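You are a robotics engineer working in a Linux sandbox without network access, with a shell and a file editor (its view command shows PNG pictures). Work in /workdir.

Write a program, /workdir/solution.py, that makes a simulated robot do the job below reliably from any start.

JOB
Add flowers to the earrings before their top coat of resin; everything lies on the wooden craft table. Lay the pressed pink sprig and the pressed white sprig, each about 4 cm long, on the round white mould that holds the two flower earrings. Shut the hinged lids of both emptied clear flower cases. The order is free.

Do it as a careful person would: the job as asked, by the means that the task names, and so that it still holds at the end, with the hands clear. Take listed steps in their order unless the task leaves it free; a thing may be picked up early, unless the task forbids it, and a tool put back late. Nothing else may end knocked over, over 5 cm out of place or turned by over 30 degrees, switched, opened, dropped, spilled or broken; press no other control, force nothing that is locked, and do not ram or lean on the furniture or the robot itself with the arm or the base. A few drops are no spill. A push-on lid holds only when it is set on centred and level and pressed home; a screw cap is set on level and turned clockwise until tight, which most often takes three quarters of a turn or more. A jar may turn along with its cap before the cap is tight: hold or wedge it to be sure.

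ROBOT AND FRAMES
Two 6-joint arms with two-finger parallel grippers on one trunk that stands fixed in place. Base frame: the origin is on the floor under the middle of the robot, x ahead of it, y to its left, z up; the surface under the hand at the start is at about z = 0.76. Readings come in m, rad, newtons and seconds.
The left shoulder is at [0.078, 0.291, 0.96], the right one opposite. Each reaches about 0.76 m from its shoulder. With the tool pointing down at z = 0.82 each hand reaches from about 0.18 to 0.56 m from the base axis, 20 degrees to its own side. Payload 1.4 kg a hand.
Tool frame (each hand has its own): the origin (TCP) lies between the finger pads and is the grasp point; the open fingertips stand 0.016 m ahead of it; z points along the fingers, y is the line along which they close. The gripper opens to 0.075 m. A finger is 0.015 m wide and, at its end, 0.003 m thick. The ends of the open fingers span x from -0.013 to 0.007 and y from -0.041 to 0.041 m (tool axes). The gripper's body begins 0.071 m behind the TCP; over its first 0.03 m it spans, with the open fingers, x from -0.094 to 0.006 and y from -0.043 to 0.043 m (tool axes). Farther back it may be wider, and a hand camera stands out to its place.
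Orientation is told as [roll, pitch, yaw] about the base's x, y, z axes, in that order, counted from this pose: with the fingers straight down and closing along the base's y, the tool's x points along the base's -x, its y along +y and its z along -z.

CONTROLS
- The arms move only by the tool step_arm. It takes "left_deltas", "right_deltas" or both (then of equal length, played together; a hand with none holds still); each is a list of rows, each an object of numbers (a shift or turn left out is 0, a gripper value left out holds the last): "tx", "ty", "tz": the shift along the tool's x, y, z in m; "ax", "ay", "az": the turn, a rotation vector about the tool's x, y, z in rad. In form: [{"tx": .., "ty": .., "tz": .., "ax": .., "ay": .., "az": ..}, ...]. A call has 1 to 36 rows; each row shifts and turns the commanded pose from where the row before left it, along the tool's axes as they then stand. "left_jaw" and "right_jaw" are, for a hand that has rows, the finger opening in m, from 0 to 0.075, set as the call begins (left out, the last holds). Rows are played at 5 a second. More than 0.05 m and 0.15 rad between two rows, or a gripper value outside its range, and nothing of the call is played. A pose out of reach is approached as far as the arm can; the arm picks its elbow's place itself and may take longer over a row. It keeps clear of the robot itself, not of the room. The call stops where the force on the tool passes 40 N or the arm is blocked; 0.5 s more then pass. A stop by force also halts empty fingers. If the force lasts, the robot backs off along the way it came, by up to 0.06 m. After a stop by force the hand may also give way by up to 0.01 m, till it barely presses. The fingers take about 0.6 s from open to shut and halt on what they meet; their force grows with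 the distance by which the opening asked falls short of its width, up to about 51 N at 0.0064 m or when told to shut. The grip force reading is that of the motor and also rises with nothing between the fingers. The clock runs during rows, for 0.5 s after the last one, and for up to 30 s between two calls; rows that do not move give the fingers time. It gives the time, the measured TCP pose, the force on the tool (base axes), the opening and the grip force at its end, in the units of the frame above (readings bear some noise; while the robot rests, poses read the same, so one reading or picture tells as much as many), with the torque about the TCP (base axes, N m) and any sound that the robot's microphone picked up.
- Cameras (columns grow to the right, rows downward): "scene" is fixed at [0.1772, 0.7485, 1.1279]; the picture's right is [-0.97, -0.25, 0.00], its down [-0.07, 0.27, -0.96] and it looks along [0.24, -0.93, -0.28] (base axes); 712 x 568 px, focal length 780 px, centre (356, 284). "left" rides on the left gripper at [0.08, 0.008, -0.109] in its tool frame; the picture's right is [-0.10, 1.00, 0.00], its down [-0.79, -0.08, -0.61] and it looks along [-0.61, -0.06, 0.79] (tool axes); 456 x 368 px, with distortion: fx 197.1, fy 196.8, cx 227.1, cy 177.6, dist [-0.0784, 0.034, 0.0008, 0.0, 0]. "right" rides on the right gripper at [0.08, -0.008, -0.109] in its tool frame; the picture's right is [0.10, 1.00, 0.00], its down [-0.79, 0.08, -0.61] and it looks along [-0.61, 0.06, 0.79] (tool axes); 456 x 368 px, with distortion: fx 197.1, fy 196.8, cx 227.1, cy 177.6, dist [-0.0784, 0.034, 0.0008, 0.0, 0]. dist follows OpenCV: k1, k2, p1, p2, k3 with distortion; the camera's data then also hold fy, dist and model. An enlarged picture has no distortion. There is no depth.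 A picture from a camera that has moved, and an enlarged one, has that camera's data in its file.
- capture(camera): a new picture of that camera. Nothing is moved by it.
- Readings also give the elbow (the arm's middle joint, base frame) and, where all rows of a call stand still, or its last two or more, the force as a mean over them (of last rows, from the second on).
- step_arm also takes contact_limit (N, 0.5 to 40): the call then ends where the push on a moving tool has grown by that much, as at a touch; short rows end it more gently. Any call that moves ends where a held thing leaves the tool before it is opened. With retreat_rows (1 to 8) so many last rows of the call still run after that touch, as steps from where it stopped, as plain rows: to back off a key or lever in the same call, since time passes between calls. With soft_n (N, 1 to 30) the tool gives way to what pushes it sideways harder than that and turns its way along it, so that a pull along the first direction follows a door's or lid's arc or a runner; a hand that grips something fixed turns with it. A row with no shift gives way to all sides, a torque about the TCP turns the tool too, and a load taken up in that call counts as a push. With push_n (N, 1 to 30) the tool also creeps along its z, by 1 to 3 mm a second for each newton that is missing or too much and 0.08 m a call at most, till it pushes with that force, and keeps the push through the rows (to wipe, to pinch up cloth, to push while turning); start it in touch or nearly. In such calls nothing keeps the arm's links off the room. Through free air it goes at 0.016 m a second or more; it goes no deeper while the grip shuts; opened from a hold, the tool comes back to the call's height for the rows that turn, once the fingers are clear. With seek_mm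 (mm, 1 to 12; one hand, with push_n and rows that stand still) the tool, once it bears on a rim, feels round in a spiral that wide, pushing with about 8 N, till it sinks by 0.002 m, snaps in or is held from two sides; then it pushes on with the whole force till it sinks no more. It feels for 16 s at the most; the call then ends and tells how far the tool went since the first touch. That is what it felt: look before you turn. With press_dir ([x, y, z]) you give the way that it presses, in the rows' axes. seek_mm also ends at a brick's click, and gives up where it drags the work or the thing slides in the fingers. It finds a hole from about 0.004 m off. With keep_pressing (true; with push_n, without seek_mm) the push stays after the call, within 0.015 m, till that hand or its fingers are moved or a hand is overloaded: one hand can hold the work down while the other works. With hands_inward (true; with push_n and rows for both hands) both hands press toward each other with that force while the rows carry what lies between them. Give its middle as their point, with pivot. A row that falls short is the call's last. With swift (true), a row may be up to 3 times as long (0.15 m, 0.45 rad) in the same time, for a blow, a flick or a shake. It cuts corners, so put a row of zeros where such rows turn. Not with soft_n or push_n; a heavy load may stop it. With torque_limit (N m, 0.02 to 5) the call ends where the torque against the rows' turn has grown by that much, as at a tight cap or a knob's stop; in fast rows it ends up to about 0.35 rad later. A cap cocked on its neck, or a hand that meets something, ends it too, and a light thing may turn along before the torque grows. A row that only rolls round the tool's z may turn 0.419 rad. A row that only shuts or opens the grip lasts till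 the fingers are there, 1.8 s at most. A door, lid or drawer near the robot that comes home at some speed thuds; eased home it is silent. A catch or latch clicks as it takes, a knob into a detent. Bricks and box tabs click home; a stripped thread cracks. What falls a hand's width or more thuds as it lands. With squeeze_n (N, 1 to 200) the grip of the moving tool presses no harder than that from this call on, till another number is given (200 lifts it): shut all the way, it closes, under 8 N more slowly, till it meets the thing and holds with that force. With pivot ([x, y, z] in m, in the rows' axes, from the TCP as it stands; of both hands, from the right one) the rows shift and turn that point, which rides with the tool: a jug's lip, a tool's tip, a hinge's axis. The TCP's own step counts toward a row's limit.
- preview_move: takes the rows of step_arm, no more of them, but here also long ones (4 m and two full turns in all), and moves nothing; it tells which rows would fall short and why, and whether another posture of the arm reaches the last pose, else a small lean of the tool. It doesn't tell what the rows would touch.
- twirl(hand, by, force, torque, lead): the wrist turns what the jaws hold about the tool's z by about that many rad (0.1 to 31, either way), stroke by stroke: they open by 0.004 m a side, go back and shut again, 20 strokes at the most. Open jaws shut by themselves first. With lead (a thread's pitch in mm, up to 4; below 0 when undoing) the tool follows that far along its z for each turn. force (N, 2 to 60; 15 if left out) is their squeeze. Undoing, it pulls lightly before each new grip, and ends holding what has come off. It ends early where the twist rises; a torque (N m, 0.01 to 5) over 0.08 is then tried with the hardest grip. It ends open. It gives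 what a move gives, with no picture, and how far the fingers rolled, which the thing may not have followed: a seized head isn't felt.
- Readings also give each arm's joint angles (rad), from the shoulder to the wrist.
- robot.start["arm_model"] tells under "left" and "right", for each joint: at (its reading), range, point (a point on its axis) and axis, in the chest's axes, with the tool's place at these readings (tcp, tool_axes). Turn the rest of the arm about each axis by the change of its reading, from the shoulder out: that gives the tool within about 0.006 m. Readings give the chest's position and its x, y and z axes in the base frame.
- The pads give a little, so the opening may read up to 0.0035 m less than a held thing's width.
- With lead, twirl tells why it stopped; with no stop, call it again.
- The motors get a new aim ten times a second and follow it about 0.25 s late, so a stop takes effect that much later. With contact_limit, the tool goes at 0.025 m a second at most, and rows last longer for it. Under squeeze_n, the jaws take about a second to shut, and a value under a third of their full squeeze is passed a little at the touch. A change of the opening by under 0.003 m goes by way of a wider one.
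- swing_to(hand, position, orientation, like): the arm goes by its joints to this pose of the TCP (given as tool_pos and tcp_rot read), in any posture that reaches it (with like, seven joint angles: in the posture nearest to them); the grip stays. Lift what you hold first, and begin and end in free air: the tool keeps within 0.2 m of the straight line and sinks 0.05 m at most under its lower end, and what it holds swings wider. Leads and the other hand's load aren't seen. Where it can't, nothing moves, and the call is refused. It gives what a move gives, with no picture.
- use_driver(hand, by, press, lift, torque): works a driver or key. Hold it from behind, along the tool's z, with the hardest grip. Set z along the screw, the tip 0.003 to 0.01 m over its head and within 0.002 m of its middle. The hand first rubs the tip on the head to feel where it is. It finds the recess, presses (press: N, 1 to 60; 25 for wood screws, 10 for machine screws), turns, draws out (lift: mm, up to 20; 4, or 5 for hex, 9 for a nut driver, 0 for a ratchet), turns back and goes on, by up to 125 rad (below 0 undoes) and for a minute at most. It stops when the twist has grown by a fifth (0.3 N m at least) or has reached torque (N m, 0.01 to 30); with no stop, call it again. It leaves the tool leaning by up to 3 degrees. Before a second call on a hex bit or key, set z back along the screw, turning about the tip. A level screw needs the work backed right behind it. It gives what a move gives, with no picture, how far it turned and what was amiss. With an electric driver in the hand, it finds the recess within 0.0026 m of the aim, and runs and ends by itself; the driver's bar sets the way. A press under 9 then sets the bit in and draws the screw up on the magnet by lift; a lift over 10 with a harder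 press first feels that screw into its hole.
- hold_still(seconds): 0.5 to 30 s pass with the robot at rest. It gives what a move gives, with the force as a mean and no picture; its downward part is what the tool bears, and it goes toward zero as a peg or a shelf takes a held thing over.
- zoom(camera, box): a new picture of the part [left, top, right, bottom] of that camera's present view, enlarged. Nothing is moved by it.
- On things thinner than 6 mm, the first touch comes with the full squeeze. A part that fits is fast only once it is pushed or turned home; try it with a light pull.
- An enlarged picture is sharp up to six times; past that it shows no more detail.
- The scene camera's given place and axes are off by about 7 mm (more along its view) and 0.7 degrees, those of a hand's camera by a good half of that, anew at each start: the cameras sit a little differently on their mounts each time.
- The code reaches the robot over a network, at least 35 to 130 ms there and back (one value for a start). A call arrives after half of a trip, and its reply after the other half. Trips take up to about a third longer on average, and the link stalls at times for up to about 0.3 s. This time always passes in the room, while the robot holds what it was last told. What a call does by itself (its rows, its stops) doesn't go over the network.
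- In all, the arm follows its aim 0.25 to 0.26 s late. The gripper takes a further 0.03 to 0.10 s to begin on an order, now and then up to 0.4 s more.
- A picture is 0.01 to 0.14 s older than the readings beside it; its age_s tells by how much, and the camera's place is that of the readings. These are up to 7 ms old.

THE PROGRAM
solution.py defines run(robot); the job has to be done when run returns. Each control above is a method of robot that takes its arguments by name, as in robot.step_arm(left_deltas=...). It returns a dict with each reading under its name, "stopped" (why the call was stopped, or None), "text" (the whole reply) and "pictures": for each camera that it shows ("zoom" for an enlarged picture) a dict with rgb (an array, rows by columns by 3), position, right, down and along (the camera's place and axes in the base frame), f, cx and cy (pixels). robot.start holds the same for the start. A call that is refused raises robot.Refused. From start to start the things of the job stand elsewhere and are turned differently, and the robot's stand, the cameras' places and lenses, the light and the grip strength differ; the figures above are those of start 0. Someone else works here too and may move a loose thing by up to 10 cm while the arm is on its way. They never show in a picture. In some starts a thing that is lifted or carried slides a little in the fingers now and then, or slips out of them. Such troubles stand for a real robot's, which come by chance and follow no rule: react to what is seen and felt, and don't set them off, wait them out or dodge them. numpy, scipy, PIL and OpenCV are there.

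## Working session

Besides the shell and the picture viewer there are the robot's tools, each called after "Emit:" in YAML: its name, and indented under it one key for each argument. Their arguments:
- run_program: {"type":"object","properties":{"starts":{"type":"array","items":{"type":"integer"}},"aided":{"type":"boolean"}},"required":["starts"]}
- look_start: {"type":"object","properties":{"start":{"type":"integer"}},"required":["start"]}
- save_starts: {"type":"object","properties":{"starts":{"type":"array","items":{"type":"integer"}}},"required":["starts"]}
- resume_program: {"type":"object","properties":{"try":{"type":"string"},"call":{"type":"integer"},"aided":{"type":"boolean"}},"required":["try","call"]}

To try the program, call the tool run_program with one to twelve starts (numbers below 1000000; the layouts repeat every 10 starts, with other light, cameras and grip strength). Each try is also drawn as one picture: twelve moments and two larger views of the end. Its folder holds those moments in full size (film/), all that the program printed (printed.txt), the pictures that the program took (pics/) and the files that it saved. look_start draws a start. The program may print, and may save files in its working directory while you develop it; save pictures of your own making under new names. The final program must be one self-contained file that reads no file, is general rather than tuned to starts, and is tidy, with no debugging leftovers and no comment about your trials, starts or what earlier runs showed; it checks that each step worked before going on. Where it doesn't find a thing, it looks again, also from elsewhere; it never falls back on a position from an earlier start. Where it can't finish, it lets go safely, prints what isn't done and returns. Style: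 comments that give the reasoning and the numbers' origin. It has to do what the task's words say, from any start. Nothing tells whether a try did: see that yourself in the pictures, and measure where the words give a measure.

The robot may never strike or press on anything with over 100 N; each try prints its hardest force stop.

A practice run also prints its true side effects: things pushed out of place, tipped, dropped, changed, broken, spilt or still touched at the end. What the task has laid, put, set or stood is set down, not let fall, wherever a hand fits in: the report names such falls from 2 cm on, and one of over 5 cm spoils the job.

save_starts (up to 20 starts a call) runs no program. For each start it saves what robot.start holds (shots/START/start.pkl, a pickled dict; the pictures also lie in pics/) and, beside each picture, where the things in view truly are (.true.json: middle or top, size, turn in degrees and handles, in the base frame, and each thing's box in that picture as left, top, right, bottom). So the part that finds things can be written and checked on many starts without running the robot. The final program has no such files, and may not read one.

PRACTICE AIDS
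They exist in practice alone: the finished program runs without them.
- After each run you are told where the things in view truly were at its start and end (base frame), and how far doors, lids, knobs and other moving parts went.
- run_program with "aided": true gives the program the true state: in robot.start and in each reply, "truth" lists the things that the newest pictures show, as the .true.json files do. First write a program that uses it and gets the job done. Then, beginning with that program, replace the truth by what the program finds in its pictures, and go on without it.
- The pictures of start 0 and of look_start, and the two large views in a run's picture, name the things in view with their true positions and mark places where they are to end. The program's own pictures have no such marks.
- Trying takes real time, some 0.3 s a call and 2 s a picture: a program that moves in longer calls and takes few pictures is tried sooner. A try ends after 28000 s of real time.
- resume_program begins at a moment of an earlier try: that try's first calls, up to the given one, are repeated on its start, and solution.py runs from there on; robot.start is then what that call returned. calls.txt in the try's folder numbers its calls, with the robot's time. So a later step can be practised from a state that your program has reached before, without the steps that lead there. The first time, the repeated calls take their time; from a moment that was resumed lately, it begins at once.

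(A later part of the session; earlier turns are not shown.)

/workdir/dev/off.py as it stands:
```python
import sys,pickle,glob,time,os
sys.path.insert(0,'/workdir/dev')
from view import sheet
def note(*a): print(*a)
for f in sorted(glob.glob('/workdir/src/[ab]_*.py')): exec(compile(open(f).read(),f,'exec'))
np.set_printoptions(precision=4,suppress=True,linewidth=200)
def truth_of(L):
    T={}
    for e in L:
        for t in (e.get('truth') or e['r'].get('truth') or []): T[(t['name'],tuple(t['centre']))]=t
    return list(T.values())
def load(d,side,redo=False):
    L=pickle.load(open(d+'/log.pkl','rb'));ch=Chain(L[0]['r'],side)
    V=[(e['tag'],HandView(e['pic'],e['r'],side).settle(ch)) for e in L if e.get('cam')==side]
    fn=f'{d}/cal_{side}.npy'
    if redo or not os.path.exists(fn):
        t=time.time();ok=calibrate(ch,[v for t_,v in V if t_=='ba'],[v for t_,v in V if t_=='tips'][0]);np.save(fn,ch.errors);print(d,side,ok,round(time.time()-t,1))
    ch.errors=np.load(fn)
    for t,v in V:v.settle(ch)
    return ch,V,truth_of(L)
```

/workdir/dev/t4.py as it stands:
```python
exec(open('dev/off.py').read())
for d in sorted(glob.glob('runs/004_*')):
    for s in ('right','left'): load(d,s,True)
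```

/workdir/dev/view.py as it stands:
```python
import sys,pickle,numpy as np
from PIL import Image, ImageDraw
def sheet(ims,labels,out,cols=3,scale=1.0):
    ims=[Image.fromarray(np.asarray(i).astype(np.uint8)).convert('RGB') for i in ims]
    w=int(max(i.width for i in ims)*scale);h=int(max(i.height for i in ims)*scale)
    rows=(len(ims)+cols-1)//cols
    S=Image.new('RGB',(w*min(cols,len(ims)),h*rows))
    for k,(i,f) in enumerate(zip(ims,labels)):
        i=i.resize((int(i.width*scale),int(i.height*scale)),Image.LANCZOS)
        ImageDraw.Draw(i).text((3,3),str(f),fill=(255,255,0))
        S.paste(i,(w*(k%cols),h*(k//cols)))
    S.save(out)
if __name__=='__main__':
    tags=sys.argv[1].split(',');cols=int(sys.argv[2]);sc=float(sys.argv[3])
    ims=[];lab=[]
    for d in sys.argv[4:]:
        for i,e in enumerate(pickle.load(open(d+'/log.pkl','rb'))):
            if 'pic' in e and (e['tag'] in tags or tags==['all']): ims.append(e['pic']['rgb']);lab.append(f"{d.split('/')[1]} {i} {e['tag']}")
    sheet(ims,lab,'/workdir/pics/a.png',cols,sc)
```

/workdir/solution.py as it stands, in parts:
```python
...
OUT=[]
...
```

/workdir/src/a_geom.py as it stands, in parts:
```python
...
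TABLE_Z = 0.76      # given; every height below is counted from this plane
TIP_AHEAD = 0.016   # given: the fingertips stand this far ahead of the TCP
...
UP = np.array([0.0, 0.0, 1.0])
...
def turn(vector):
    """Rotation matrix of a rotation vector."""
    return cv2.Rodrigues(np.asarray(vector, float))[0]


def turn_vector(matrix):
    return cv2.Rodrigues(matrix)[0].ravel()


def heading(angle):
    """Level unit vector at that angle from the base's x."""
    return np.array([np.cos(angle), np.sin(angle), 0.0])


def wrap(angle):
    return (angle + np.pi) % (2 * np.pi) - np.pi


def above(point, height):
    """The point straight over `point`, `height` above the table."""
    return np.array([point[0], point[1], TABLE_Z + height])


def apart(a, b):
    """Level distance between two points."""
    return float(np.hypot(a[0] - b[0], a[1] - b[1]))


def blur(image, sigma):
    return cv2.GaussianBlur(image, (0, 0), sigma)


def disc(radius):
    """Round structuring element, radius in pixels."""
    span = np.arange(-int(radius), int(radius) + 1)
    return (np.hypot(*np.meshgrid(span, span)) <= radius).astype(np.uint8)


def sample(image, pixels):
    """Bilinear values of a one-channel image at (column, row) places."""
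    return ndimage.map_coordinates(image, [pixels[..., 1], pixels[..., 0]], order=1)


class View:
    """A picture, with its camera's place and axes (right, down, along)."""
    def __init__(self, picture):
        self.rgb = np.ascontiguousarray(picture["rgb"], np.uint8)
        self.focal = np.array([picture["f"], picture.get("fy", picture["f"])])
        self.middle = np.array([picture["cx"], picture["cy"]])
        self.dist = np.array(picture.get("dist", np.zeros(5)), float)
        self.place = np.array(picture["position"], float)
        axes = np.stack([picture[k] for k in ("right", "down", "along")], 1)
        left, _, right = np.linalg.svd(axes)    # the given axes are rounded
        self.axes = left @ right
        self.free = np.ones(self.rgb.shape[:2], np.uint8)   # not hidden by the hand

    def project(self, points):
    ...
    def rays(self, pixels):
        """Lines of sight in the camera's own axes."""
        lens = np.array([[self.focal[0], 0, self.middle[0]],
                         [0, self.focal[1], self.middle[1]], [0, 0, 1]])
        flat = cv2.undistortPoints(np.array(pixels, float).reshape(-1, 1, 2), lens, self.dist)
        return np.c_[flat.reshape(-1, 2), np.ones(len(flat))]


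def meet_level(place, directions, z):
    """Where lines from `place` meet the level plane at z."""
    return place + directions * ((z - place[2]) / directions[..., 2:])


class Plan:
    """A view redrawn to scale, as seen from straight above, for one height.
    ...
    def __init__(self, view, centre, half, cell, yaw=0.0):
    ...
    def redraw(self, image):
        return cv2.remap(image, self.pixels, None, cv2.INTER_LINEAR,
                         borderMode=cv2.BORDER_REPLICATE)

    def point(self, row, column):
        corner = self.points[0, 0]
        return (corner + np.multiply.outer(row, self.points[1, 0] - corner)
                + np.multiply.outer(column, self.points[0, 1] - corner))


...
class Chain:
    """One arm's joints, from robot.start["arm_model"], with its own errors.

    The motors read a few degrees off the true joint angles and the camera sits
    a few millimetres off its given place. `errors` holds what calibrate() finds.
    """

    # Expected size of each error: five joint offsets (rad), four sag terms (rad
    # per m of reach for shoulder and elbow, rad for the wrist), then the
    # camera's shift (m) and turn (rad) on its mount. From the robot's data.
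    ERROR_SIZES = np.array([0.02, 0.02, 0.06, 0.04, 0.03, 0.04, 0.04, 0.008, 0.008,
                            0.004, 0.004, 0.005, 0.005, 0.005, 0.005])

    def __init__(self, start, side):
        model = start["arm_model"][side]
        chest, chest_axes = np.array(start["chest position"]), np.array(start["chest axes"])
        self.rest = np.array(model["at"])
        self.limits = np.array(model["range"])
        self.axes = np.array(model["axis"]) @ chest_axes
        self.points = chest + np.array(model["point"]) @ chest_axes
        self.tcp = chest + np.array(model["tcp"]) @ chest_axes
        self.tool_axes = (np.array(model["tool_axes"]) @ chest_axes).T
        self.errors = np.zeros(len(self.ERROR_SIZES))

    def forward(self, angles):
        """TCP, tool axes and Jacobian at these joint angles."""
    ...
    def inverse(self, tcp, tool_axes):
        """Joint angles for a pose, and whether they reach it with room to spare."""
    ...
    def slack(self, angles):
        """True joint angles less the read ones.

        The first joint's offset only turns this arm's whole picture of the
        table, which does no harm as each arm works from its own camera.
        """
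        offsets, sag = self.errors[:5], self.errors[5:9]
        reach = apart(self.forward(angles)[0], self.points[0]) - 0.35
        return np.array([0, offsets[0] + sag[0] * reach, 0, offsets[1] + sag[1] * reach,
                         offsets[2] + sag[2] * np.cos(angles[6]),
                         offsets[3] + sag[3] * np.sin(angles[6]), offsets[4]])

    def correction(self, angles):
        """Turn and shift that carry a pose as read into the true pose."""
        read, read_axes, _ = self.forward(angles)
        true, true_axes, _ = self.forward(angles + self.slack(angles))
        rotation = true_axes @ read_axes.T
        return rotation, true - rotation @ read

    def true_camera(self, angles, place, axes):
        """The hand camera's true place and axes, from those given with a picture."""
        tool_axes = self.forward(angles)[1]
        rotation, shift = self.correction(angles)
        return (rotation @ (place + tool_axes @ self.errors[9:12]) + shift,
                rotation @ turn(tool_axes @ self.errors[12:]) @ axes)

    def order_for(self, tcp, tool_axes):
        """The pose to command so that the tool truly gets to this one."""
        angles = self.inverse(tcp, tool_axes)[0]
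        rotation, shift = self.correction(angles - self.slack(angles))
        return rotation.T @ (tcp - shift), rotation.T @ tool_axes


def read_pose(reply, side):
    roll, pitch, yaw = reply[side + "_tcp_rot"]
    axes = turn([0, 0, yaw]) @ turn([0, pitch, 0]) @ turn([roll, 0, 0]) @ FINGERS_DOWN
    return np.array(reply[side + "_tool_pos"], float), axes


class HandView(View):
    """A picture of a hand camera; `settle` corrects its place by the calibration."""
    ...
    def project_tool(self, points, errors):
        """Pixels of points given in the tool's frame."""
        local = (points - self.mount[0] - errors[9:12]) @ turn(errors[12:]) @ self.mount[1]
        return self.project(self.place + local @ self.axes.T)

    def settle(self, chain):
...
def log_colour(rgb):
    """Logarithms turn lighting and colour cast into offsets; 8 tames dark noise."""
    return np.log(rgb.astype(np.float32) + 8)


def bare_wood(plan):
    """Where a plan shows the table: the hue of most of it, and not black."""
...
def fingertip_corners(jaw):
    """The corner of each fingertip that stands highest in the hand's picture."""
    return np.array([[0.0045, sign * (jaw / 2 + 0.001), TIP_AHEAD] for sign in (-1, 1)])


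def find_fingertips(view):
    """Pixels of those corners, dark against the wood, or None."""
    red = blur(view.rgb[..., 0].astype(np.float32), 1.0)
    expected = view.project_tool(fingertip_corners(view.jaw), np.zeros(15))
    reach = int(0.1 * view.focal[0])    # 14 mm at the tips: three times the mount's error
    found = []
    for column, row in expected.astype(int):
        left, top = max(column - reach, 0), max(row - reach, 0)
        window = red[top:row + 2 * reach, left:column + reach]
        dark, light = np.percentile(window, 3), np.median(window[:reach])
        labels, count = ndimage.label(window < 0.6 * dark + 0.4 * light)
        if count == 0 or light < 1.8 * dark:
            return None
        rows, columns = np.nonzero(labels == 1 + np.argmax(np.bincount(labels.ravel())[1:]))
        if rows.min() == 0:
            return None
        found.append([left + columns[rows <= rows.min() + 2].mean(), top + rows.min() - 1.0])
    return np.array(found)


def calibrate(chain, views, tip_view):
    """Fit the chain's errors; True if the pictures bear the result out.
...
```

```bash
cd /workdir; python3 - <<'E'
s=open('src/a_geom.py').read()
s=s.replace('''        self.middle = np.array([picture["cx"], picture["cy"]])
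''','''        # cx and cy count from the picture's corner, array indices from a pixel's middle.
        self.middle = np.array([picture["cx"], picture["cy"]]) - 0.5
''')
a=s.index("    # Expected size of each error");b=s.index("    def __init__(self, start, side)")
s=s[:a]+'''    # Expected size of each error, from the robot's description: five joint
    # offsets (rad), the shoulder's sag (rad per m of reach), then the camera's
    # shift (m) and turn (rad) on its mount.
    ERROR_SIZES = np.array([0.02, 0.02, 0.06, 0.04, 0.05, 0.025,
                            0.004, 0.004, 0.005, 0.005, 0.005, 0.005])

'''+s[b:]
a=s.index("        offsets, sag = ");b=s.index("    def correction")
s=s[:a]+'''        shoulder, elbow, *wrist, sag = self.errors[:6]
        reach = apart(self.forward(angles)[0], self.points[0])
        return np.array([0, shoulder + sag * reach, 0, elbow, *wrist])

'''+s[b:]
s=s.replace("errors[9:12]","errors[6:9]").replace("errors[12:]","errors[9:]").replace("np.zeros(15)","0 * Chain.ERROR_SIZES")
s=s.replace("[0.0045, sign * (jaw / 2 + 0.001), TIP_AHEAD]","[0.005, sign * (jaw / 2 + 0.0013), TIP_AHEAD]")
open('src/a_geom.py','w').write(s)
E
cat > src/b_vision.py <<'E'
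E
rm runs/*/cal_*.npy; OMP_NUM_THREADS=1 python3 dev/t4.py | grep calib
cat > dev/t7.py <<'E'
exec(open('dev/off.py').read())
ims=[];lab=[]
for d in sorted(glob.glob('runs/004_*')):
    ch,V,T=load(d,'right')
    for t in T:
        if t['name']!='pressed sprig':continue
        c=np.array(t['centre']);yaw=np.radians(t['yaw']);best=None
        for tag,v in V:
            p=Plan(v,c,0.04,0.00025,yaw)
            q=p.seen[60:-20,80:-80].mean()**4*v.focal[0]/np.linalg.norm(v.place-c)
            if best is None or q>best[0]:best=q,p
        ims.append(best[1].rgb);lab.append(d)
for d in ['runs/004_start0','runs/004_start3']:
    ch,V,T=load(d,'left');c=[t for t in T if t['name']=='pink flower case'][0]['centre']
    v=[v for t,v in V if t=='casenear'][0]
    for z in (0.014,0.001): ims.append(Plan(v,above(c,z),0.0533,0.000333).rgb);lab.append(str(z))
sheet(ims,lab,'pics/a.png',5,1)
E
python3 dev/t7.py
```

```text
calib 13 [-0.7 -0.1 -0.6  0.3  0.3  0.9  0.5 -0.8 -0.6 -0.4  1.2  0. ] [ 0.4 -0.  -0.7 -0.2] 0.57 0.83
calib 15 [-0.4  0.2 -0.2  0.8 -0.2  0.3  1.1 -0.3  0.2  1.2  0.6 -0.3] [ 0.8  0.6 -1.   0.1] 0.42 0.59
calib 15 [-0.6  0.4  0.1  0.6 -0.5  0.7 -0.2  0.1 -0.7 -0.7  0.2 -0.2] [ 1.4  1.1 -1.  -0.1] 0.44 0.87
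calib 15 [-0.3  0.7  0.5  0.8  0.3  0.1 -0.6  0.7  1.   0.3  0.3 -0.2] [ 1.5  1.  -1.7  0.4] 0.46 0.85
calib 15 [-2.6 -0.  -0.5  1.3 -1.7  1.7 -2.8 -0.5  3.8  1.3 -1.7 -0.2] [ 2.9  0.1 -5.1  3.3] 0.43 1.91
calib 14 [ 0.   0.   0.7 -0.   0.2  0.2 -0.6 -0.2 -0.7 -0.1 -0.7  0.5] [ 1.3  0.6 -0.7  0.5] 0.51 0.64
calib 15 [-0.4 -0.  -0.9 -0.2  0.   0.2 -0.7  0.1  1.   0.  -0.7  0.3] [ 0.9 -0.3 -1.1  1. ] 0.48 0.6
calib 15 [-0.5  0.1 -0.3  0.1 -1.   0.7  1.7  0.3  0.1 -1.3 -0.1  0. ] [ 1.1  0.7 -0.2 -0.3] 0.44 0.7
calib 13 [-0.5  0.1  1.3  0.2 -0.2  1.9 -1.  -0.8  2.   0.6  0.1  0.4] [ 1.3 -0.2 -1.6  1.3] 0.46 0.8
calib 15 [-0.3 -0.  -0.2  0.4  0.9  0.4 -0.1  0.  -0.1 -0.3 -0.1  0.4] [ 1.4  0.6 -0.7 -0. ] 0.42 0.94
calib 15 [-0.5  0.2 -0.4 -0.5  0.2  0.7  0.1 -0.1 -0.2  0.3  0.8  0.2] [ 0.9 -0.1 -0.8  0.8] 0.45 0.81
calib 14 [-0.2  0.5  1.   0.8  0.2  0.4  1.  -0.2 -0.6 -0.5 -0.8 -0.4] [ 0.5  0.4 -1.4  0. ] 0.44 0.66
calib 15 [-0.6  0.  -0.   1.3 -2.2  0.5  0.7  0.6 -0.1 -1.2  0.4  0.1] [ 1.   0.5 -0.6  0.1] 0.44 0.68
calib 15 [-0.3  0.1  0.1 -1.  -0.4  0.3  0.   0.3 -0.1 -0.2  1.1  0.2] [ 1.4  0.9 -0.7  0.2] 0.43 0.98
calib 15 [-0.7  0.4 -0.1  0.4  0.2  0.9 -0.5  0.8 -0.7  1.5 -0.8  0. ] [ 0.6 -0.1 -0.8  0.9] 0.53 0.64
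```

View /workdir/pics/a.png

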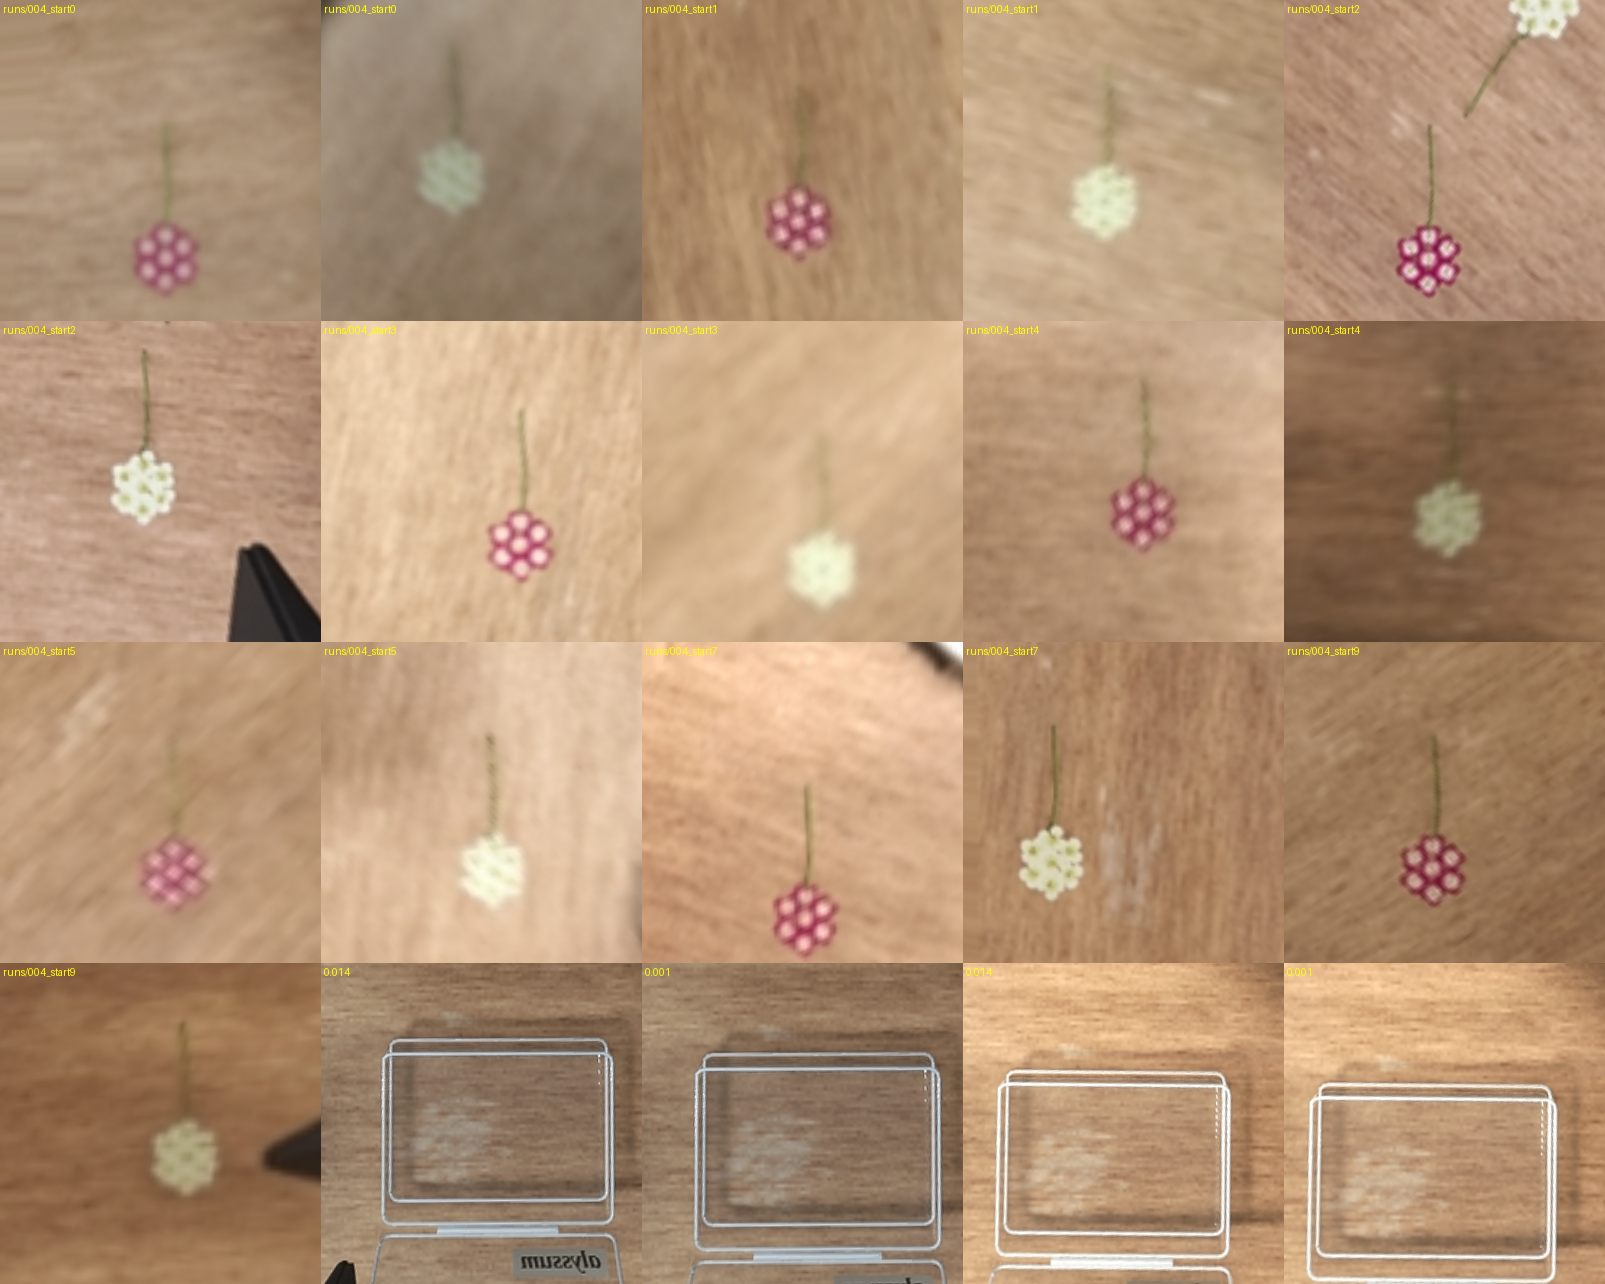

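```bash
cd /workdir; sed -i 's/\[0.005, sign \* (jaw \/ 2 + 0.0013), TIP_AHEAD\]/[0.0055, sign * (jaw \/ 2 + 0.002), TIP_AHEAD]/' src/a_geom.py; rm runs/*/cal_*.npy
cat > src/b_vision.py <<'E'
# ---------------------------------------------------------- finding things
# The sizes of the things were measured in enlarged pictures drawn to scale.

HEAD_RADIUS = 0.0085    # a sprig's flower head
STEM_END = 0.034        # from the head's middle to the end of the stem
SPRIG_HEIGHT = 0.001    # of its middle, lying on the table
MOULD_RADIUS, MOULD_HEIGHT = 0.040, 0.011
CASE_DEPTH, CASE_WIDTH, CASE_HEIGHT = 0.0566, 0.0764, 0.014     # between its edge lines
HINGE_BACK, HINGE_HEIGHT = 0.030, 0.015     # from the case's middle, from the table
LID_LENGTH = 0.0585                         # from the hinge to the free edge


def whole_plan(view, height):
    """A 1 mm plan of all that a view shows sharply, at that height over the table."""
    sight = view.rays([[view.rgb.shape[1] / 2, view.rgb.shape[0] * 0.4]])[0] @ view.axes.T
    half = (view.place[2] - TABLE_Z) * min(1.1, 0.6 * view.rgb.shape[1] / view.focal[0])
    return Plan(view, meet_level(view.place, sight, TABLE_Z + height), half, 0.001)


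def around(image, radius, count):
    """For each pixel, the image's values at `count` places on a circle round it."""
    angles = np.arange(count) * 2 * np.pi / count
    shifts = np.round(radius * np.c_[np.cos(angles), np.sin(angles)]).astype(int)
    return np.stack([np.roll(image, shift, (0, 1)) for shift in shifts])


def peaks(score, least, spacing):
    """Rows and columns of the local maxima over `least`, the best first."""
    tops = np.argwhere((score >= ndimage.maximum_filter(score, spacing)) & (score > least))
    return sorted(map(tuple, tops), key=lambda top: -score[top])


def greenness(rgb):
    """Near zero for wood and for grey, above it for stems, far below for pink."""
    colour = log_colour(rgb)
    return colour[..., 1] - (colour[..., 0] + colour[..., 2]) / 2


def petal_hue(rgb, colour):
    """A hue that is higher on a sprig's head of that colour than on the wood."""
    if colour == "pink":
        return -greenness(rgb)
    return log_colour(rgb[..., 1]) - log_colour(rgb[..., 0])


def head_candidates(plan, colour):
    """Round spots of a head's size and hue on bare wood, as (contrast, place)."""
    cell = plan.cell
    hue = blur(petal_hue(plan.rgb, colour), 0.0015 / cell)
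    inner, outer = 0.5 * HEAD_RADIUS / cell, 1.5 * HEAD_RADIUS / cell
    # The fourth lowest of 12 sides: the stem or a neighbour may spoil three.
    score = np.sort(around(hue, inner, 12) - around(hue, outer, 12), 0)[3]
    light = blur(log_colour(plan.rgb[..., 0]), 0.003 / cell)
    # Black things are grey in hue too, but a head is about as light as the wood.
    score[light < np.median(around(light, outer, 12), 0) - 0.45] = 0
    score[around(bare_wood(plan), outer, 12).mean(0) < 0.6] = 0
    score[~around(plan.seen, HEAD_RADIUS / cell, 12).all(0)] = 0
    score = blur(score, 0.001 / cell)
    return [(score[top], plan.point(*top)) for top in peaks(score, 0.06, int(0.02 / cell))]


def stem_direction(view, head):
    """Angle of the green line that leaves a head, and how clearly it shows."""
    plan = Plan(view, head, STEM_END + 0.004, 0.0003)
    green = blur(greenness(plan.rgb), 1.5)
    angles = np.radians(np.arange(0.0, 360.0))
    along = np.stack([np.sin(angles), np.cos(angles)], -1)[:, None]     # (column, row)
    across = along[..., ::-1] * [1, -1] * 0.002 / plan.cell
    radii = np.linspace(HEAD_RADIUS + 0.003, STEM_END - 0.003, 20)[:, None] / plan.cell
    line = len(green) // 2 + along * radii
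    ridge = sample(green, line) - np.maximum(sample(green, line + across),
                                             sample(green, line - across))
    score = np.median(ridge * sample(plan.seen.astype(np.float32), line), 1)
    return angles[np.argmax(score)], score.max()


class Sprig:
    def __init__(self, head, stem):
        self.head, self.stem = head, stem   # the head's middle; the stem's angle from it


def find_sprig(view, near, colour, within):
    """The sprig on the table within that distance of `near`, in an enlarged view."""
    plan = Plan(view, above(near, SPRIG_HEIGHT), within + 0.02, 0.0005)
    hue = blur(petal_hue(plan.rgb, colour), 2.5)
    for contrast, head in head_candidates(plan, colour):
        distance = np.linalg.norm(plan.points - head, axis=2)
        wood = np.median(hue[(distance > 0.012) & (distance < 0.016)])
        petals = (distance < 0.012) & (hue > wood + contrast / 2) & plan.seen
        if contrast < 0.08 or not petals.any():
            continue
        head = plan.points[petals].mean(0)
        stem, clearness = stem_direction(view, head)
        note("sprig", colour, head.round(4), round(float(contrast), 3), round(np.degrees(stem)), round(float(clearness), 3))  # DEV
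        if clearness > 0.025:   # the wood's scuffs have no stem
            return Sprig(head, stem)
    return None


def whiteness(plan):
    """Where a plan shows something white or pale grey: less warm than wood, not dark."""
    colour = blur(log_colour(plan.rgb), 1.0)
    wood = bare_wood(plan)
    if not wood.any():
        return wood
    warmth, blue = colour[..., 0] - colour[..., 2], colour[..., 2]
    return plan.seen & (warmth < 0.5 * np.median(warmth[wood])) & (blue > np.median(blue[wood]))


def find_mould(view):
    """(share of its rim that is seen, middle of its top) of the white mould, or None.

    Its size tells it from the palette, the teardrop mould and the trinket dish.
    At half its height the outline of top and side is centred on its axis.
    """
    plan = whole_plan(view, MOULD_HEIGHT / 2)
    white = blur(whiteness(plan).astype(np.float32), 1.5)
    radius = MOULD_RADIUS / plan.cell
    score = (around(white, radius - 3, 36) * around(plan.seen * (1 - white), radius + 4, 36)).mean(0)
    top = np.unravel_index(np.argmax(blur(score, 1.0)), score.shape)
    middle = plan.point(*top)
    inside = np.linalg.norm(plan.points - middle, axis=2) < MOULD_RADIUS
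    if score[top] < 0.55 or white[inside & plan.seen].mean() < 0.65:
        return None
    return score[top], above(middle, MOULD_HEIGHT)


class Case:
    """A clear case: its middle, the angle from there to its hinge, its lid's angle."""

    def __init__(self, middle, yaw, lid=None):
        self.middle, self.yaw, self.lid = above(middle, 0), yaw, lid
        self.back, self.side = heading(yaw), heading(yaw + np.pi / 2)
        self.hinge = self.middle + HINGE_BACK * self.back + HINGE_HEIGHT * UP

    def on_lid(self, angle, radius):
        """Point on the lid's middle line, with the lid that far open."""
        return self.hinge + radius * (np.sin(angle) * UP - np.cos(angle) * self.back)

    def frame(self, near, far):
        """Points along the four sides of a rectangle as wide as the case."""
        steps = np.linspace(0.08, 0.92, 24)[:, None]    # the corners are rounded
        half = self.side * CASE_WIDTH / 2
        corners = [near - half, far - half, far + half, near + half, near - half]
        return np.array([a + steps * (b - a) for a, b in zip(corners, corners[1:])])

    def body_lines(self):
        reach = self.back * CASE_DEPTH / 2
        return np.vstack([self.frame(self.middle + z * UP - reach, self.middle + z * UP + reach)
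                          for z in (0.001, CASE_HEIGHT - 0.0005)])

    def lid_lines(self, angle):
        """The lid's three free sides."""
        return self.frame(self.on_lid(angle, 0.002), self.on_lid(angle, LID_LENGTH))[:3]


def edge_lines(view, distance):
    """0 to 1: thin lines that are greyer than the wood, as clear plastic's edges are."""
    colour = log_colour(view.rgb)
    cool = blur(colour[..., 2] - colour[..., 0], 0.7)
    width = max(2.5, 0.003 * view.focal[0] / distance)  # wider things are no such line
    lines = cv2.morphologyEx(cool, cv2.MORPH_TOPHAT, disc(width))
    return np.clip((lines - np.median(lines)) / 0.2, 0, 1) * view.free


def case_candidates(view):
    """Rectangles of a case's size, at any angle, as (strength, case)."""
    centre = whole_plan(view, CASE_HEIGHT / 2)
    count = len(centre.points) // 2
    middle = centre.points[count, count]
    lines = edge_lines(view, np.linalg.norm(middle - view.place))
    deep, wide = round(500 * CASE_DEPTH), round(500 * CASE_WIDTH)   # half sides, in cells
    found = []
    for yaw in np.radians(np.arange(-90, 90, 5)):
        plan = Plan(view, middle, count * 0.001, 0.001, yaw)
        flat = blur(plan.redraw(lines) * plan.seen, 2.0)    # takes in both rim and floor
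        long_sides, short_sides = cv2.blur(flat, (2 * wide, 1)), cv2.blur(flat, (1, 2 * deep))
        score = np.min([np.roll(long_sides, deep, 0), np.roll(long_sides, -deep, 0),
                        np.roll(short_sides, wide, 1), np.roll(short_sides, -wide, 1)], 0)
        score -= cv2.blur(flat, (wide, deep))               # a case is empty inside
        found += [(score[top], Case(plan.point(*top), yaw)) for top in peaks(score, 0.08, 31)]
    return distinct(found, lambda case: case.middle, 0.03)


def distinct(scored, place_of, spacing):
    """Of (score, thing) pairs the best first, less those that repeat a better one."""
    kept = []
    for score, thing in sorted(scored, key=lambda pair: -pair[0]):
        if all(apart(place_of(thing), place_of(other)) > spacing for _, other in kept):
            kept.append((score, thing))
    return kept


def line_strength(view, lines, points):
    """Mean of `lines` along each row of points, over those that the view shows."""
    pixels = view.project(points)
    seen = sample(view.free, pixels) > 0
    return (sample(lines, pixels) * seen).sum(-1) / np.maximum(seen.sum(-1), 8)


def fit_case(view, guess):
    """The case near `guess` with its lid's angle, from an enlarged view, or None."""
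    distance = np.linalg.norm(guess.middle - view.place)
    lines = edge_lines(view, distance)
    per_mm = 0.001 * view.focal[0] / distance

    def moved(change):      # mm, mm, degrees
        return Case(guess.middle + np.r_[change[:2], 0] / 1000, guess.yaw + np.radians(change[2]))

    def weakness(change, image):
        return -np.sqrt(line_strength(view, image, moved(change).body_lines())).mean()

    rough, fine = blur(lines, 1.5 * per_mm), blur(lines, 0.4 * per_mm)
    grid = [(x, y, a) for x in range(-12, 13, 2) for y in range(-12, 13, 3) for a in (-5, 0, 5)]
    change = np.array(min(grid, key=lambda c: weakness(c, rough)), float)
    for image in (rough, fine):
        simplex = change + np.vstack([np.zeros(3), 1.5 * np.eye(3)])
        change = minimize(weakness, change, (image,), "Nelder-Mead",
                          options={"initial_simplex": simplex, "xatol": 0.05}).x
    body = moved(change)
    sides = line_strength(view, fine, body.body_lines())
    # The lid is sought among the lines that the body leaves unexplained, on either
    # long side. A shut lid lies on the rim, so it leaves none.
    rest = fine.copy()
    for line in np.round(view.project(body.body_lines())).astype(np.int32):
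        cv2.polylines(rest, [line], False, 0, max(2, round(2.5 * per_mm)))
    angles = np.radians(np.arange(2.0, 131.0))
    lids = []
    for yaw in (body.yaw, body.yaw + np.pi):
        case = Case(body.middle, yaw)
        scores = line_strength(view, rest, np.array([case.lid_lines(a) for a in angles]))
        scores = scores @ [0.25, 0.5, 0.25]
        lids.append((scores.max(), wrap(yaw), angles[np.argmax(scores)]))
    strength, yaw, lid = max(lids)
    note("case", body.middle.round(4), sides.round(2), [(round(float(s), 2), round(np.degrees(y), 1), round(np.degrees(a))) for s, y, a in lids])  # DEV
    if np.sort(sides)[1] < 0.25:
        return None
    return Case(body.middle, yaw, lid) if strength > 0.2 else Case(body.middle, body.yaw, 0.0)


E
cat > dev/t8.py <<'E'
exec(open('dev/off.py').read())
_n=note
for d in sorted(glob.glob('runs/004_*')):
    note=lambda *a:None
    ch,V,T=load(d,'right');print(d,[(t['centre'][:2]) for t in T if t['name'] in('pressed sprig','round silicone mould','pink flower case')])
    t0=time.time()
    P=[whole_plan(v,0.001) for t,v in V if t=='ba']
    for col in ('pink','white'):
        c=distinct(sum([head_candidates(p,col) for p in P],[]),lambda x:x,0.015)
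        print(' ',col,[(round(float(s),2),p[:2].round(3).tolist()) for s,p in c[:3]])
    M=[find_mould(v) for t,v in V if t=='ba'];print('  mould',[(round(float(m[0]),2),m[1][:2].round(3).tolist()) for m in M if m],round(time.time()-t0,1))
    ch,V,T=load(d,'left');t0=time.time()
    c=distinct(sum([case_candidates(v) for t,v in V if t=='ba'][-2:],[]),lambda c:c.middle,0.03)
    print('  cases',[(round(float(s),2),p.middle[:2].round(3).tolist(),round(np.degrees(p.yaw))) for s,p in c[:4]],round(time.time()-t0,1))
    note=_n
    for s,g in c[:2]:
        v=min([v for t,v in V if t=='case'],key=lambda v:abs(v.place[1]-g.middle[1]));fit_case(v,g)
E
OMP_NUM_THREADS=1 python3 dev/t8.py 2>&1 | grep -v "True\|False"
```

```text
runs/004_start0 [[0.289, -0.282], [0.5, -0.3], [0.441, -0.214], [0.45, 0.105]]
  pink [(0.22, [0.315, -0.284])]
  white [(0.14, [0.445, -0.205]), (0.12, [0.728, -0.051]), (0.07, [0.499, 0.111])]
  mould [(0.7, [0.514, -0.304]), (0.6, [0.509, -0.304]), (0.58, [0.519, -0.303])] 2.0
  cases [(0.26, [0.457, 0.111], 5), (0.21, [0.45, 0.214], 5), (0.16, [0.513, 0.231], -25), (0.11, [0.513, 0.11], -20)] 7.0
case [0.4546 0.1099 0.76  ] [0.99 0.97 0.79 0.89 0.98 0.85 0.86 0.98] [(0.88, np.float64(0.1), 110), (0.44, np.float64(-179.9), 5)]
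case [0.4493 0.2126 0.76  ] [0.97 0.96 0.98 0.81 0.96 0.86 0.97 0.97] [(0.88, np.float64(0.2), 109), (0.46, np.float64(-179.8), 5)]
runs/004_start1 [[0.222, -0.086], [0.5, -0.25], [0.383, -0.168], [0.45, 0.155]]
  pink [(0.24, [0.219, -0.105]), (0.11, [0.517, -0.656])]
  white [(0.17, [0.394, -0.172]), (0.14, [0.719, -0.007]), (0.09, [0.663, -0.014])]
  mould [(0.81, [0.5, -0.258]), (0.7, [0.498, -0.256]), (0.67, [0.504, -0.252]), (0.73, [0.504, -0.259])] 1.6
  cases [(0.27, [0.44, 0.261], 0), (0.21, [0.445, 0.16], 0), (0.16, [0.503, 0.289], -20), (0.09, [0.449, 0.008], -75)] 6.8
case [0.4387 0.2596 0.76  ] [0.92 0.59 0.71 0.72 0.78 0.79 0.64 0.82] [(0.78, np.float64(1.2), 108), (0.42, np.float64(-178.8), 3)]
case [0.4455 0.1622 0.76  ] [0.76 0.5  0.36 0.8  0.78 0.77 0.94 0.85] [(0.56, np.float64(0.9), 107), (0.39, np.float64(-179.1), 3)]
runs/004_start2 [[0.317, -0.283], [0.5, -0.3], [0.361, -0.273], [0.45, 0.105]]
  pink [(0.29, [0.294, -0.293])]
  white [(0.17, [0.363, -0.278]), (0.15, [0.706, -0.057]), (0.09, [0.558, -0.314])]
  mould [(0.76, [0.49, -0.309]), (0.63, [0.494, -0.306]), (0.56, [0.496, -0.309])] 1.8
  cases [(0.25, [0.815, 0.3], 30), (0.25, [0.471, 0.115], 0), (0.24, [0.467, 0.21], 5), (0.18, [0.792, 0.32], -40)] 7.2
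case [0.8027 0.2878 0.76  ] [0. 0. 0. 0. 0. 0. 0. 0.] [(0.0, np.float64(25.0), 2), (0.0, np.float64(-155.0), 2)]
case [0.4687 0.1121 0.76  ] [1.   0.96 0.93 0.95 0.92 0.91 0.89 0.99] [(0.88, np.float64(-0.5), 109), (0.45, np.float64(179.5), 4)]
runs/004_start3 [[0.384, -0.294], [0.5, -0.35], [0.271, -0.189], [0.45, 0.055]]
  pink [(0.23, [0.371, -0.279])]
  white [(0.15, [0.249, -0.18]), (0.12, [0.453, 0.252]), (0.11, [0.7, -0.099])]
  mould [(0.59, [0.498, -0.347]), (0.71, [0.494, -0.353]), (0.73, [0.493, -0.35])] 1.7
  cases [(0.25, [0.465, 0.053], 0), (0.18, [0.461, 0.152], 5), (0.13, [0.514, 0.16], 20), (0.12, [0.524, 0.045], -25)] 7.1
case [0.4646 0.0516 0.76  ] [0.74 0.98 0.99 0.9  0.85 0.81 0.99 0.98] [(0.84, np.float64(-0.9), 110), (0.44, np.float64(179.1), 6)]
case [0.4607 0.1523 0.76  ] [0.99 0.99 0.98 0.84 0.99 0.87 0.96 0.97] [(0.97, np.float64(-0.7), 110), (0.47, np.float64(179.3), 6)]
runs/004_start4 [[0.43, -0.211], [0.5, -0.3], [0.224, -0.187], [0.45, 0.105]]
  pink [(0.25, [0.421, -0.214])]
  white [(0.23, [0.215, -0.189]), (0.15, [0.722, -0.052]), (0.09, [0.576, -0.31])]
  mould [(0.62, [0.511, -0.301]), (0.81, [0.507, -0.305]), (0.74, [0.506, -0.303]), (0.56, [0.514, -0.305])] 1.8
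  cases [(0.26, [0.433, 0.204], -5), (0.25, [0.438, 0.103], 5), (0.14, [0.493, 0.224], -10), (0.09, [0.495, 0.083], -30)] 7.2
case [0.4275 0.2068 0.76  ] [0.96 0.98 0.98 0.51 0.98 0.85 1.   0.89] [(0.87, np.float64(-0.4), 110), (0.45, np.float64(179.6), 6)]
case [0.4318 0.1035 0.76  ] [0.97 0.99 0.89 0.93 1.   0.82 0.94 0.94] [(0.88, np.float64(-0.5), 110), (0.43, np.float64(179.5), 7)]
runs/004_start5 [[0.415, -0.008], [0.55, -0.25], [0.468, -0.242], [0.5, 0.155]]
  pink [(0.23, [0.429, -0.022])]
  white [(0.12, [0.474, -0.258]), (0.08, [0.545, 0.156]), (0.07, [0.701, -0.01])]
  mould [(0.55, [0.554, -0.255]), (0.62, [0.551, -0.254])] 1.6
  cases [(0.17, [0.502, 0.254], 0), (0.15, [0.509, 0.151], 0), (0.12, [0.491, 0.07], 25), (0.11, [0.569, 0.256], 50)] 7.3
case [0.5    0.2528 0.76  ] [0.97 0.93 0.67 0.85 0.96 0.65 0.76 0.95] [(0.52, np.float64(-0.5), 107), (0.34, np.float64(179.5), 3)]
case [0.5057 0.1493 0.76  ] [0.96 0.94 0.86 0.93 0.98 0.66 0.87 0.97] [(0.61, np.float64(-0.7), 109), (0.42, np.float64(179.3), 62)]
runs/004_start7 [[0.426, -0.19], [0.5, -0.3], [0.288, -0.402], [0.45, 0.105]]
  pink [(0.25, [0.399, -0.2]), (0.08, [0.451, -0.615]), (0.06, [0.443, -0.56])]
  white [(0.16, [0.272, -0.419]), (0.15, [0.707, -0.059]), (0.1, [0.556, -0.317])]
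  mould [(0.65, [0.491, -0.305]), (0.81, [0.486, -0.309]), (0.8, [0.444, -0.58]), (0.61, [0.491, -0.309])] 1.7
  cases [(0.29, [0.454, 0.118], 5), (0.25, [0.448, 0.216], 5), (0.16, [0.511, 0.235], -25), (0.14, [0.511, 0.117], -20)] 7.2
case [0.4521 0.1173 0.76  ] [0.97 0.96 0.96 0.92 0.99 0.91 0.97 0.98] [(0.9, np.float64(0.4), 110), (0.46, np.float64(-179.6), 6)]
case [0.4476 0.2193 0.76  ] [0.76 0.96 0.96 0.82 0.83 0.72 0.98 0.95] [(0.87, np.float64(0.5), 110), (0.4, np.float64(-179.5), 4)]
runs/004_start9 [[0.401, -0.273], [0.55, -0.25], [0.254, -0.178], [0.5, 0.155]]
  pink [(0.27, [0.387, -0.259]), (0.12, [0.518, -0.495]), (0.08, [0.529, -0.548])]
  white [(0.23, [0.263, -0.172]), (0.11, [0.472, 0.04]), (0.08, [0.534, 0.165])]
  mould [(0.61, [0.55, -0.246]), (0.8, [0.516, -0.517])] 1.7
  cases [(0.18, [0.499, 0.257], 0), (0.13, [0.504, 0.154], 0), (0.11, [0.487, 0.074], 25), (0.1, [0.566, 0.26], 45)] 7.3
case [0.4966 0.2582 0.76  ] [0.99 0.97 0.63 0.8  0.98 0.6  0.74 0.96] [(0.84, np.float64(-0.1), 108), (0.29, np.float64(179.9), 3)]
case [0.5013 0.1553 0.76  ] [0.9  0.95 0.77 0.94 0.99 0.65 0.84 0.98] [(0.6, np.float64(-0.2), 108), (0.34, np.float64(179.8), 60)]
```

```bash
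cd /workdir; cat > src/c_arm.py <<'E'
# ------------------------------------------------------------------ motion

def tool_axes_for(yaw, lean=0.0, toward=0.0):
    """Fingers down, turned by `yaw`, their tips leaning by `lean` toward that angle."""
    return turn(-lean * heading(toward + np.pi / 2)) @ turn(yaw * UP) @ FINGERS_DOWN


class Arm:
    """Moves one hand and takes its pictures.

    Places are true ones, of the point midway between the fingertips' ends.
    """

    def __init__(self, robot, side):
        self.robot, self.side = robot, side
        self.chain = Chain(robot.start, side)
        self.reply = robot.start
        self.order = read_pose(robot.start, side)   # rows add to the last ordered pose

    def reading(self, name):
        return self.reply[f"{self.side}_{name}"]

    def pose(self):
        """True place of the fingertips and true tool axes."""
        tcp, axes = read_pose(self.reply, self.side)
        rotation, shift = self.chain.correction(np.array(self.reading("joint angles")))
        return rotation @ (tcp + TIP_AHEAD * axes[:, 2]) + shift, rotation @ axes

    def reaches(self, tip, axes):
        return self.chain.inverse(tip - TIP_AHEAD * axes[:, 2], axes)[1]

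    def outward(self, point):
        """Angle from this arm's base to a point."""
        away = point - self.chain.points[0]
        return np.arctan2(away[1], away[0])

    def play(self, rows, jaw=None, **options):
        """Play rows; False if they were cut short."""
        if jaw is not None:
            options[self.side + "_jaw"] = jaw
        for first in range(0, len(rows), 36):
            options[self.side + "_deltas"] = rows[first:first + 36]
            self.reply = self.robot.step_arm(**options)
            log_move(self)  # DEV
            if self.reply["stopped"] or "out of reach" in self.reply["text"]:
                self.order = read_pose(self.reply, self.side)   # the robot does the same
                return False
        return True

    def follow(self, poses, pace=0.03, **options):
        """Go through (tip, axes) poses in straight lines, `pace` m a row."""
        rows = []
        for tip, axes in poses:
            goal, goal_axes = self.chain.order_for(tip - TIP_AHEAD * axes[:, 2], axes)
            at, now = self.order
            spin = turn_vector(now.T @ goal_axes)
            count = int(max(np.linalg.norm(goal - at) / pace, np.linalg.norm(spin) / 0.14)) + 1
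            for _ in range(count):
                values = np.r_[now.T @ (goal - at), spin] / count
                rows.append(dict(zip(("tx", "ty", "tz", "ax", "ay", "az"), map(float, values))))
                now = now @ turn(spin / count)
            self.order = goal, goal_axes
        return self.play(rows, **options)

    def move(self, tip, axes, **options):
        return self.follow([(tip, axes)], **options)

    def wait(self, rows, **options):
        return self.play([{}] * rows, **options)

    def look(self, box=None):
        """A picture of the hand's camera, or of that part of it enlarged."""
        if box is None:
            picture = self.robot.capture(camera=self.side)["pictures"][self.side]
        else:
            picture = self.robot.zoom(camera=self.side, box=box)["pictures"]["zoom"]
        log_picture(self, picture)  # DEV
        return HandView(picture, self.reply, self.side).settle(self.chain)

    def look_at(self, point, radius):
        """An enlarged picture of what lies within `radius` of a point."""
        lens = HandView(self.robot.start["pictures"][self.side], self.robot.start, self.side)
        tip, axes = self.pose()
        local = axes.T @ (point - tip) + [0, 0, TIP_AHEAD]
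        pixels = lens.project_tool(local + radius * np.vstack([np.eye(3), -np.eye(3)]),
                                   self.chain.errors)
        size = np.array(lens.rgb.shape[1::-1])
        # The box keeps the picture's shape, stays inside it and enlarges up to 6 times.
        half = size * np.clip((np.ptp(pixels, axis=0) / size).max(), 1 / 6, 1) / 2
        middle = np.clip((pixels.min(0) + pixels.max(0)) / 2, half, size - half)
        return self.look([int(edge) for edge in np.r_[middle - half, middle + half]])


E
cat > dev/devlog.py <<'E'
import pickle, inspect, atexit
LOG=[];OUT=[]
np.set_printoptions(precision=4,suppress=True,linewidth=200)
def note(*a): OUT.append(' '.join(str(x) for x in a))
def _who():
    for f in inspect.stack(0)[2:]:
        if f.function not in('play','follow','move','wait','look','look_at','travel','<lambda>','<listcomp>'): return f.function
def log_move(arm):
    r=arm.reply;h=arm.side
    extra={k:v for k,v in r.items() if not k.startswith(('left_','right_','chest','right joints','left joints')) and k not in('text','truth','pictures','time_s','stopped')}
    p,R=read_pose(r,h)
    note('  mv',_who(),h[0],r['time_s'],'tip',(arm.pose()[0]-[0,0,TABLE_Z]).round(4),'lag',((p-arm.order[0])*1000).round(1),np.degrees(turn_vector(R@arm.order[1].T)).round(1),'F',r.get(h+'_mean force',r[h+'_force']),'w',r[h+'_width'],r[h+'_grasp_force'],r['stopped'] or '',extra or '')
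def log_picture(arm,pic):
    LOG.append(dict(tag=_who(),cam=arm.side,pic=pic,errors=arm.chain.errors.copy(),r={k:v for k,v in arm.reply.items() if k!='pictures'}))
    note('  pic',len(LOG)-1,LOG[-1]['tag'])
def scenezoom(robot,P,half=0.05,tag='scene'):
    v=View(robot.start['pictures']['scene']);u,w=v.project(np.array(P));h=v.focal[0]*half/np.linalg.norm(P-v.place)
    u=np.clip(u,h*1.25,712-h*1.25);w=np.clip(w,h,568-h)
    r=robot.zoom(camera='scene',box=[int(x) for x in (u-h*1.25,w-h,u+h*1.25,w+h)])
    LOG.append(dict(tag=tag,cam='scene',pic=r['pictures']['zoom'],r={}))
    note('  scene',len(LOG)-1,[(t['name'][:5]+t['name'][-4:],t['centre'],t.get('now',t.get('yaw')),t.get('tilt')) for t in r.get('truth',[]) if ('sprig' in t['name'] or 'case' in t['name']) and apart(t['centre'],P)<0.07])
_run=run
def run(robot):
    LOG.append(dict(tag='start',r=robot.start))
    try: _run(robot)
    finally:
        pickle.dump(LOG,open('log.pkl','wb')); open('out.txt','w').write('\n'.join(OUT)+'\n')
E
cat > dev/e3.py <<'E'
def survey(arm,poses,ntips):
    views=[];tips=[]
    for i,(x,y,h,yaw) in enumerate(poses):
        arm.move(above((x,y),h),tool_axes_for(yaw));views.append(arm.look())
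        if i in ntips: tips.append(arm.look([140,100,316,220]))
    tips[0].rgb=np.max([t.rgb for t in tips],0)
    note(calibrate(arm.chain,views,tips[0]))
    return views
def run(robot):
    R=Arm(robot,'right');L=Arm(robot,'left')
    L.move(above((0.29,0.26),0.185),tool_axes_for(0))
    V=survey(R,[(0.29,-0.12,0.185,0),(0.34,-0.22,0.09,1.3),(0.29,-0.34,0.185,0),(0.34,-0.28,0.09,-1.3),(0.46,-0.30,0.17,0),(0.42,-0.13,0.17,0)],(0,1,2))
    P=[whole_plan(v,0.001) for v in V]
    mould=find_mould(V[4])[1]
    for k,col in enumerate(('pink','white')):
        c=distinct(sum([head_candidates(p,col) for p in P],[]),lambda x:x,0.015)[0][1]
        R.move(above(c,0.08),tool_axes_for(R.outward(c)),jaw=0.04)
        s=find_sprig(R.look_at(c,0.05),c,col,0.02)
        o=R.outward(c);yaw=o+wrap(2*(s.stem-o))/2;ax=tool_axes_for(yaw)
        R.move(above(s.head,0.04),ax)
        s=find_sprig(R.look_at(s.head,0.045),s.head,col,0.02)
        R.move(above(s.head,0.010),ax,pace=0.01)
        s=find_sprig(R.look_at(s.head,0.04),s.head,col,0.02)
        for h in (0.002,-0.002,-0.005,-0.008):
            R.move(above(s.head,h),ax,pace=0.004)
        find_sprig(R.look_at(s.head,0.04),s.head,col,0.02);scenezoom(robot,s.head,0.04)
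        R.wait(8,jaw=0.0,squeeze_n=(10,20)[k])
        R.look_at(s.head,0.04);scenezoom(robot,s.head,0.04)
        R.move(above(s.head,0.04),ax,pace=0.01)
        R.look_at(R.pose()[0],0.04);scenezoom(robot,R.pose()[0],0.04)
        t=mould+[0,0.016*(2*k-1),0];ax=tool_axes_for(0,0.0 if t[0]<0.52 else 0.15,0)
        R.move(t+0.03*UP,ax);R.move(t+0.003*UP,ax,pace=0.006);R.move(t-0.003*UP,ax,pace=0.004)
        R.look_at(R.pose()[0],0.05)
        R.wait(4,jaw=0.026);R.move(t+0.06*UP,ax,pace=0.015);R.look_at(mould,0.055);scenezoom(robot,mould,0.05)
    R.move(above((0.29,-0.3),0.185),tool_axes_for(0))
    V=survey(L,[(0.29,0.22,0.185,0),(0.32,0.16,0.10,1.0),(0.29,0.06,0.185,0),(0.32,0.10,0.10,-1.3),(0.42,0.10,0.17,0),(0.45,0.22,0.17,0)],(0,1,2))
    C=distinct(sum([case_candidates(v) for v in V[-2:]],[]),lambda c:c.middle,0.03)
    C=[c for s,c in C if c.middle[0]<0.65][:2]
    for k,g in enumerate(C):
        L.move(above(g.middle-[0.02,0,0],0.13),tool_axes_for(0,0.1,0),jaw=0.075)
        c=fit_case(L.look_at(g.middle+[0.015,0,0.03],0.075),g)
        if k==0: ax=tool_axes_for(c.yaw-np.pi/2);off=-c.back*0.039;jaw=0.075
        else: ax=tool_axes_for(c.yaw,0.15 if c.middle[0]<0.475 else 0.35,c.yaw);off=0*UP;jaw=0.03
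        p=c.on_lid(c.lid,0.05)+0.022*c.back+off
        L.move(p+0.05*UP,ax,jaw=jaw);L.move(p,ax,pace=0.012);scenezoom(robot,c.hinge+0.02*UP,0.07)
        for a in (100,85,65,45,25,10,3):
            L.move(c.on_lid(np.radians(a),0.05)+off,ax,pace=0.008);scenezoom(robot,c.hinge+0.02*UP,0.07)
        for d in (0.002,0.006,0.012):
            L.move(c.on_lid(0,0.05)+off-d*UP,ax,pace=0.004);scenezoom(robot,c.hinge+0.02*UP,0.07)
        L.move(c.on_lid(0,0.05)+off+0.09*UP,ax)
        fit_case(L.look_at(c.middle,0.07),c)
        L.move(above(c.middle-[0.02,0,0],0.11),tool_axes_for(0,0.1,0),jaw=0.075)
        fit_case(L.look_at(c.middle,0.06),c);scenezoom(robot,c.hinge+0.02*UP,0.07)
E
cat src/[abc]_*.py dev/e3.py dev/devlog.py > solution.py
```

```text
(no output)
```

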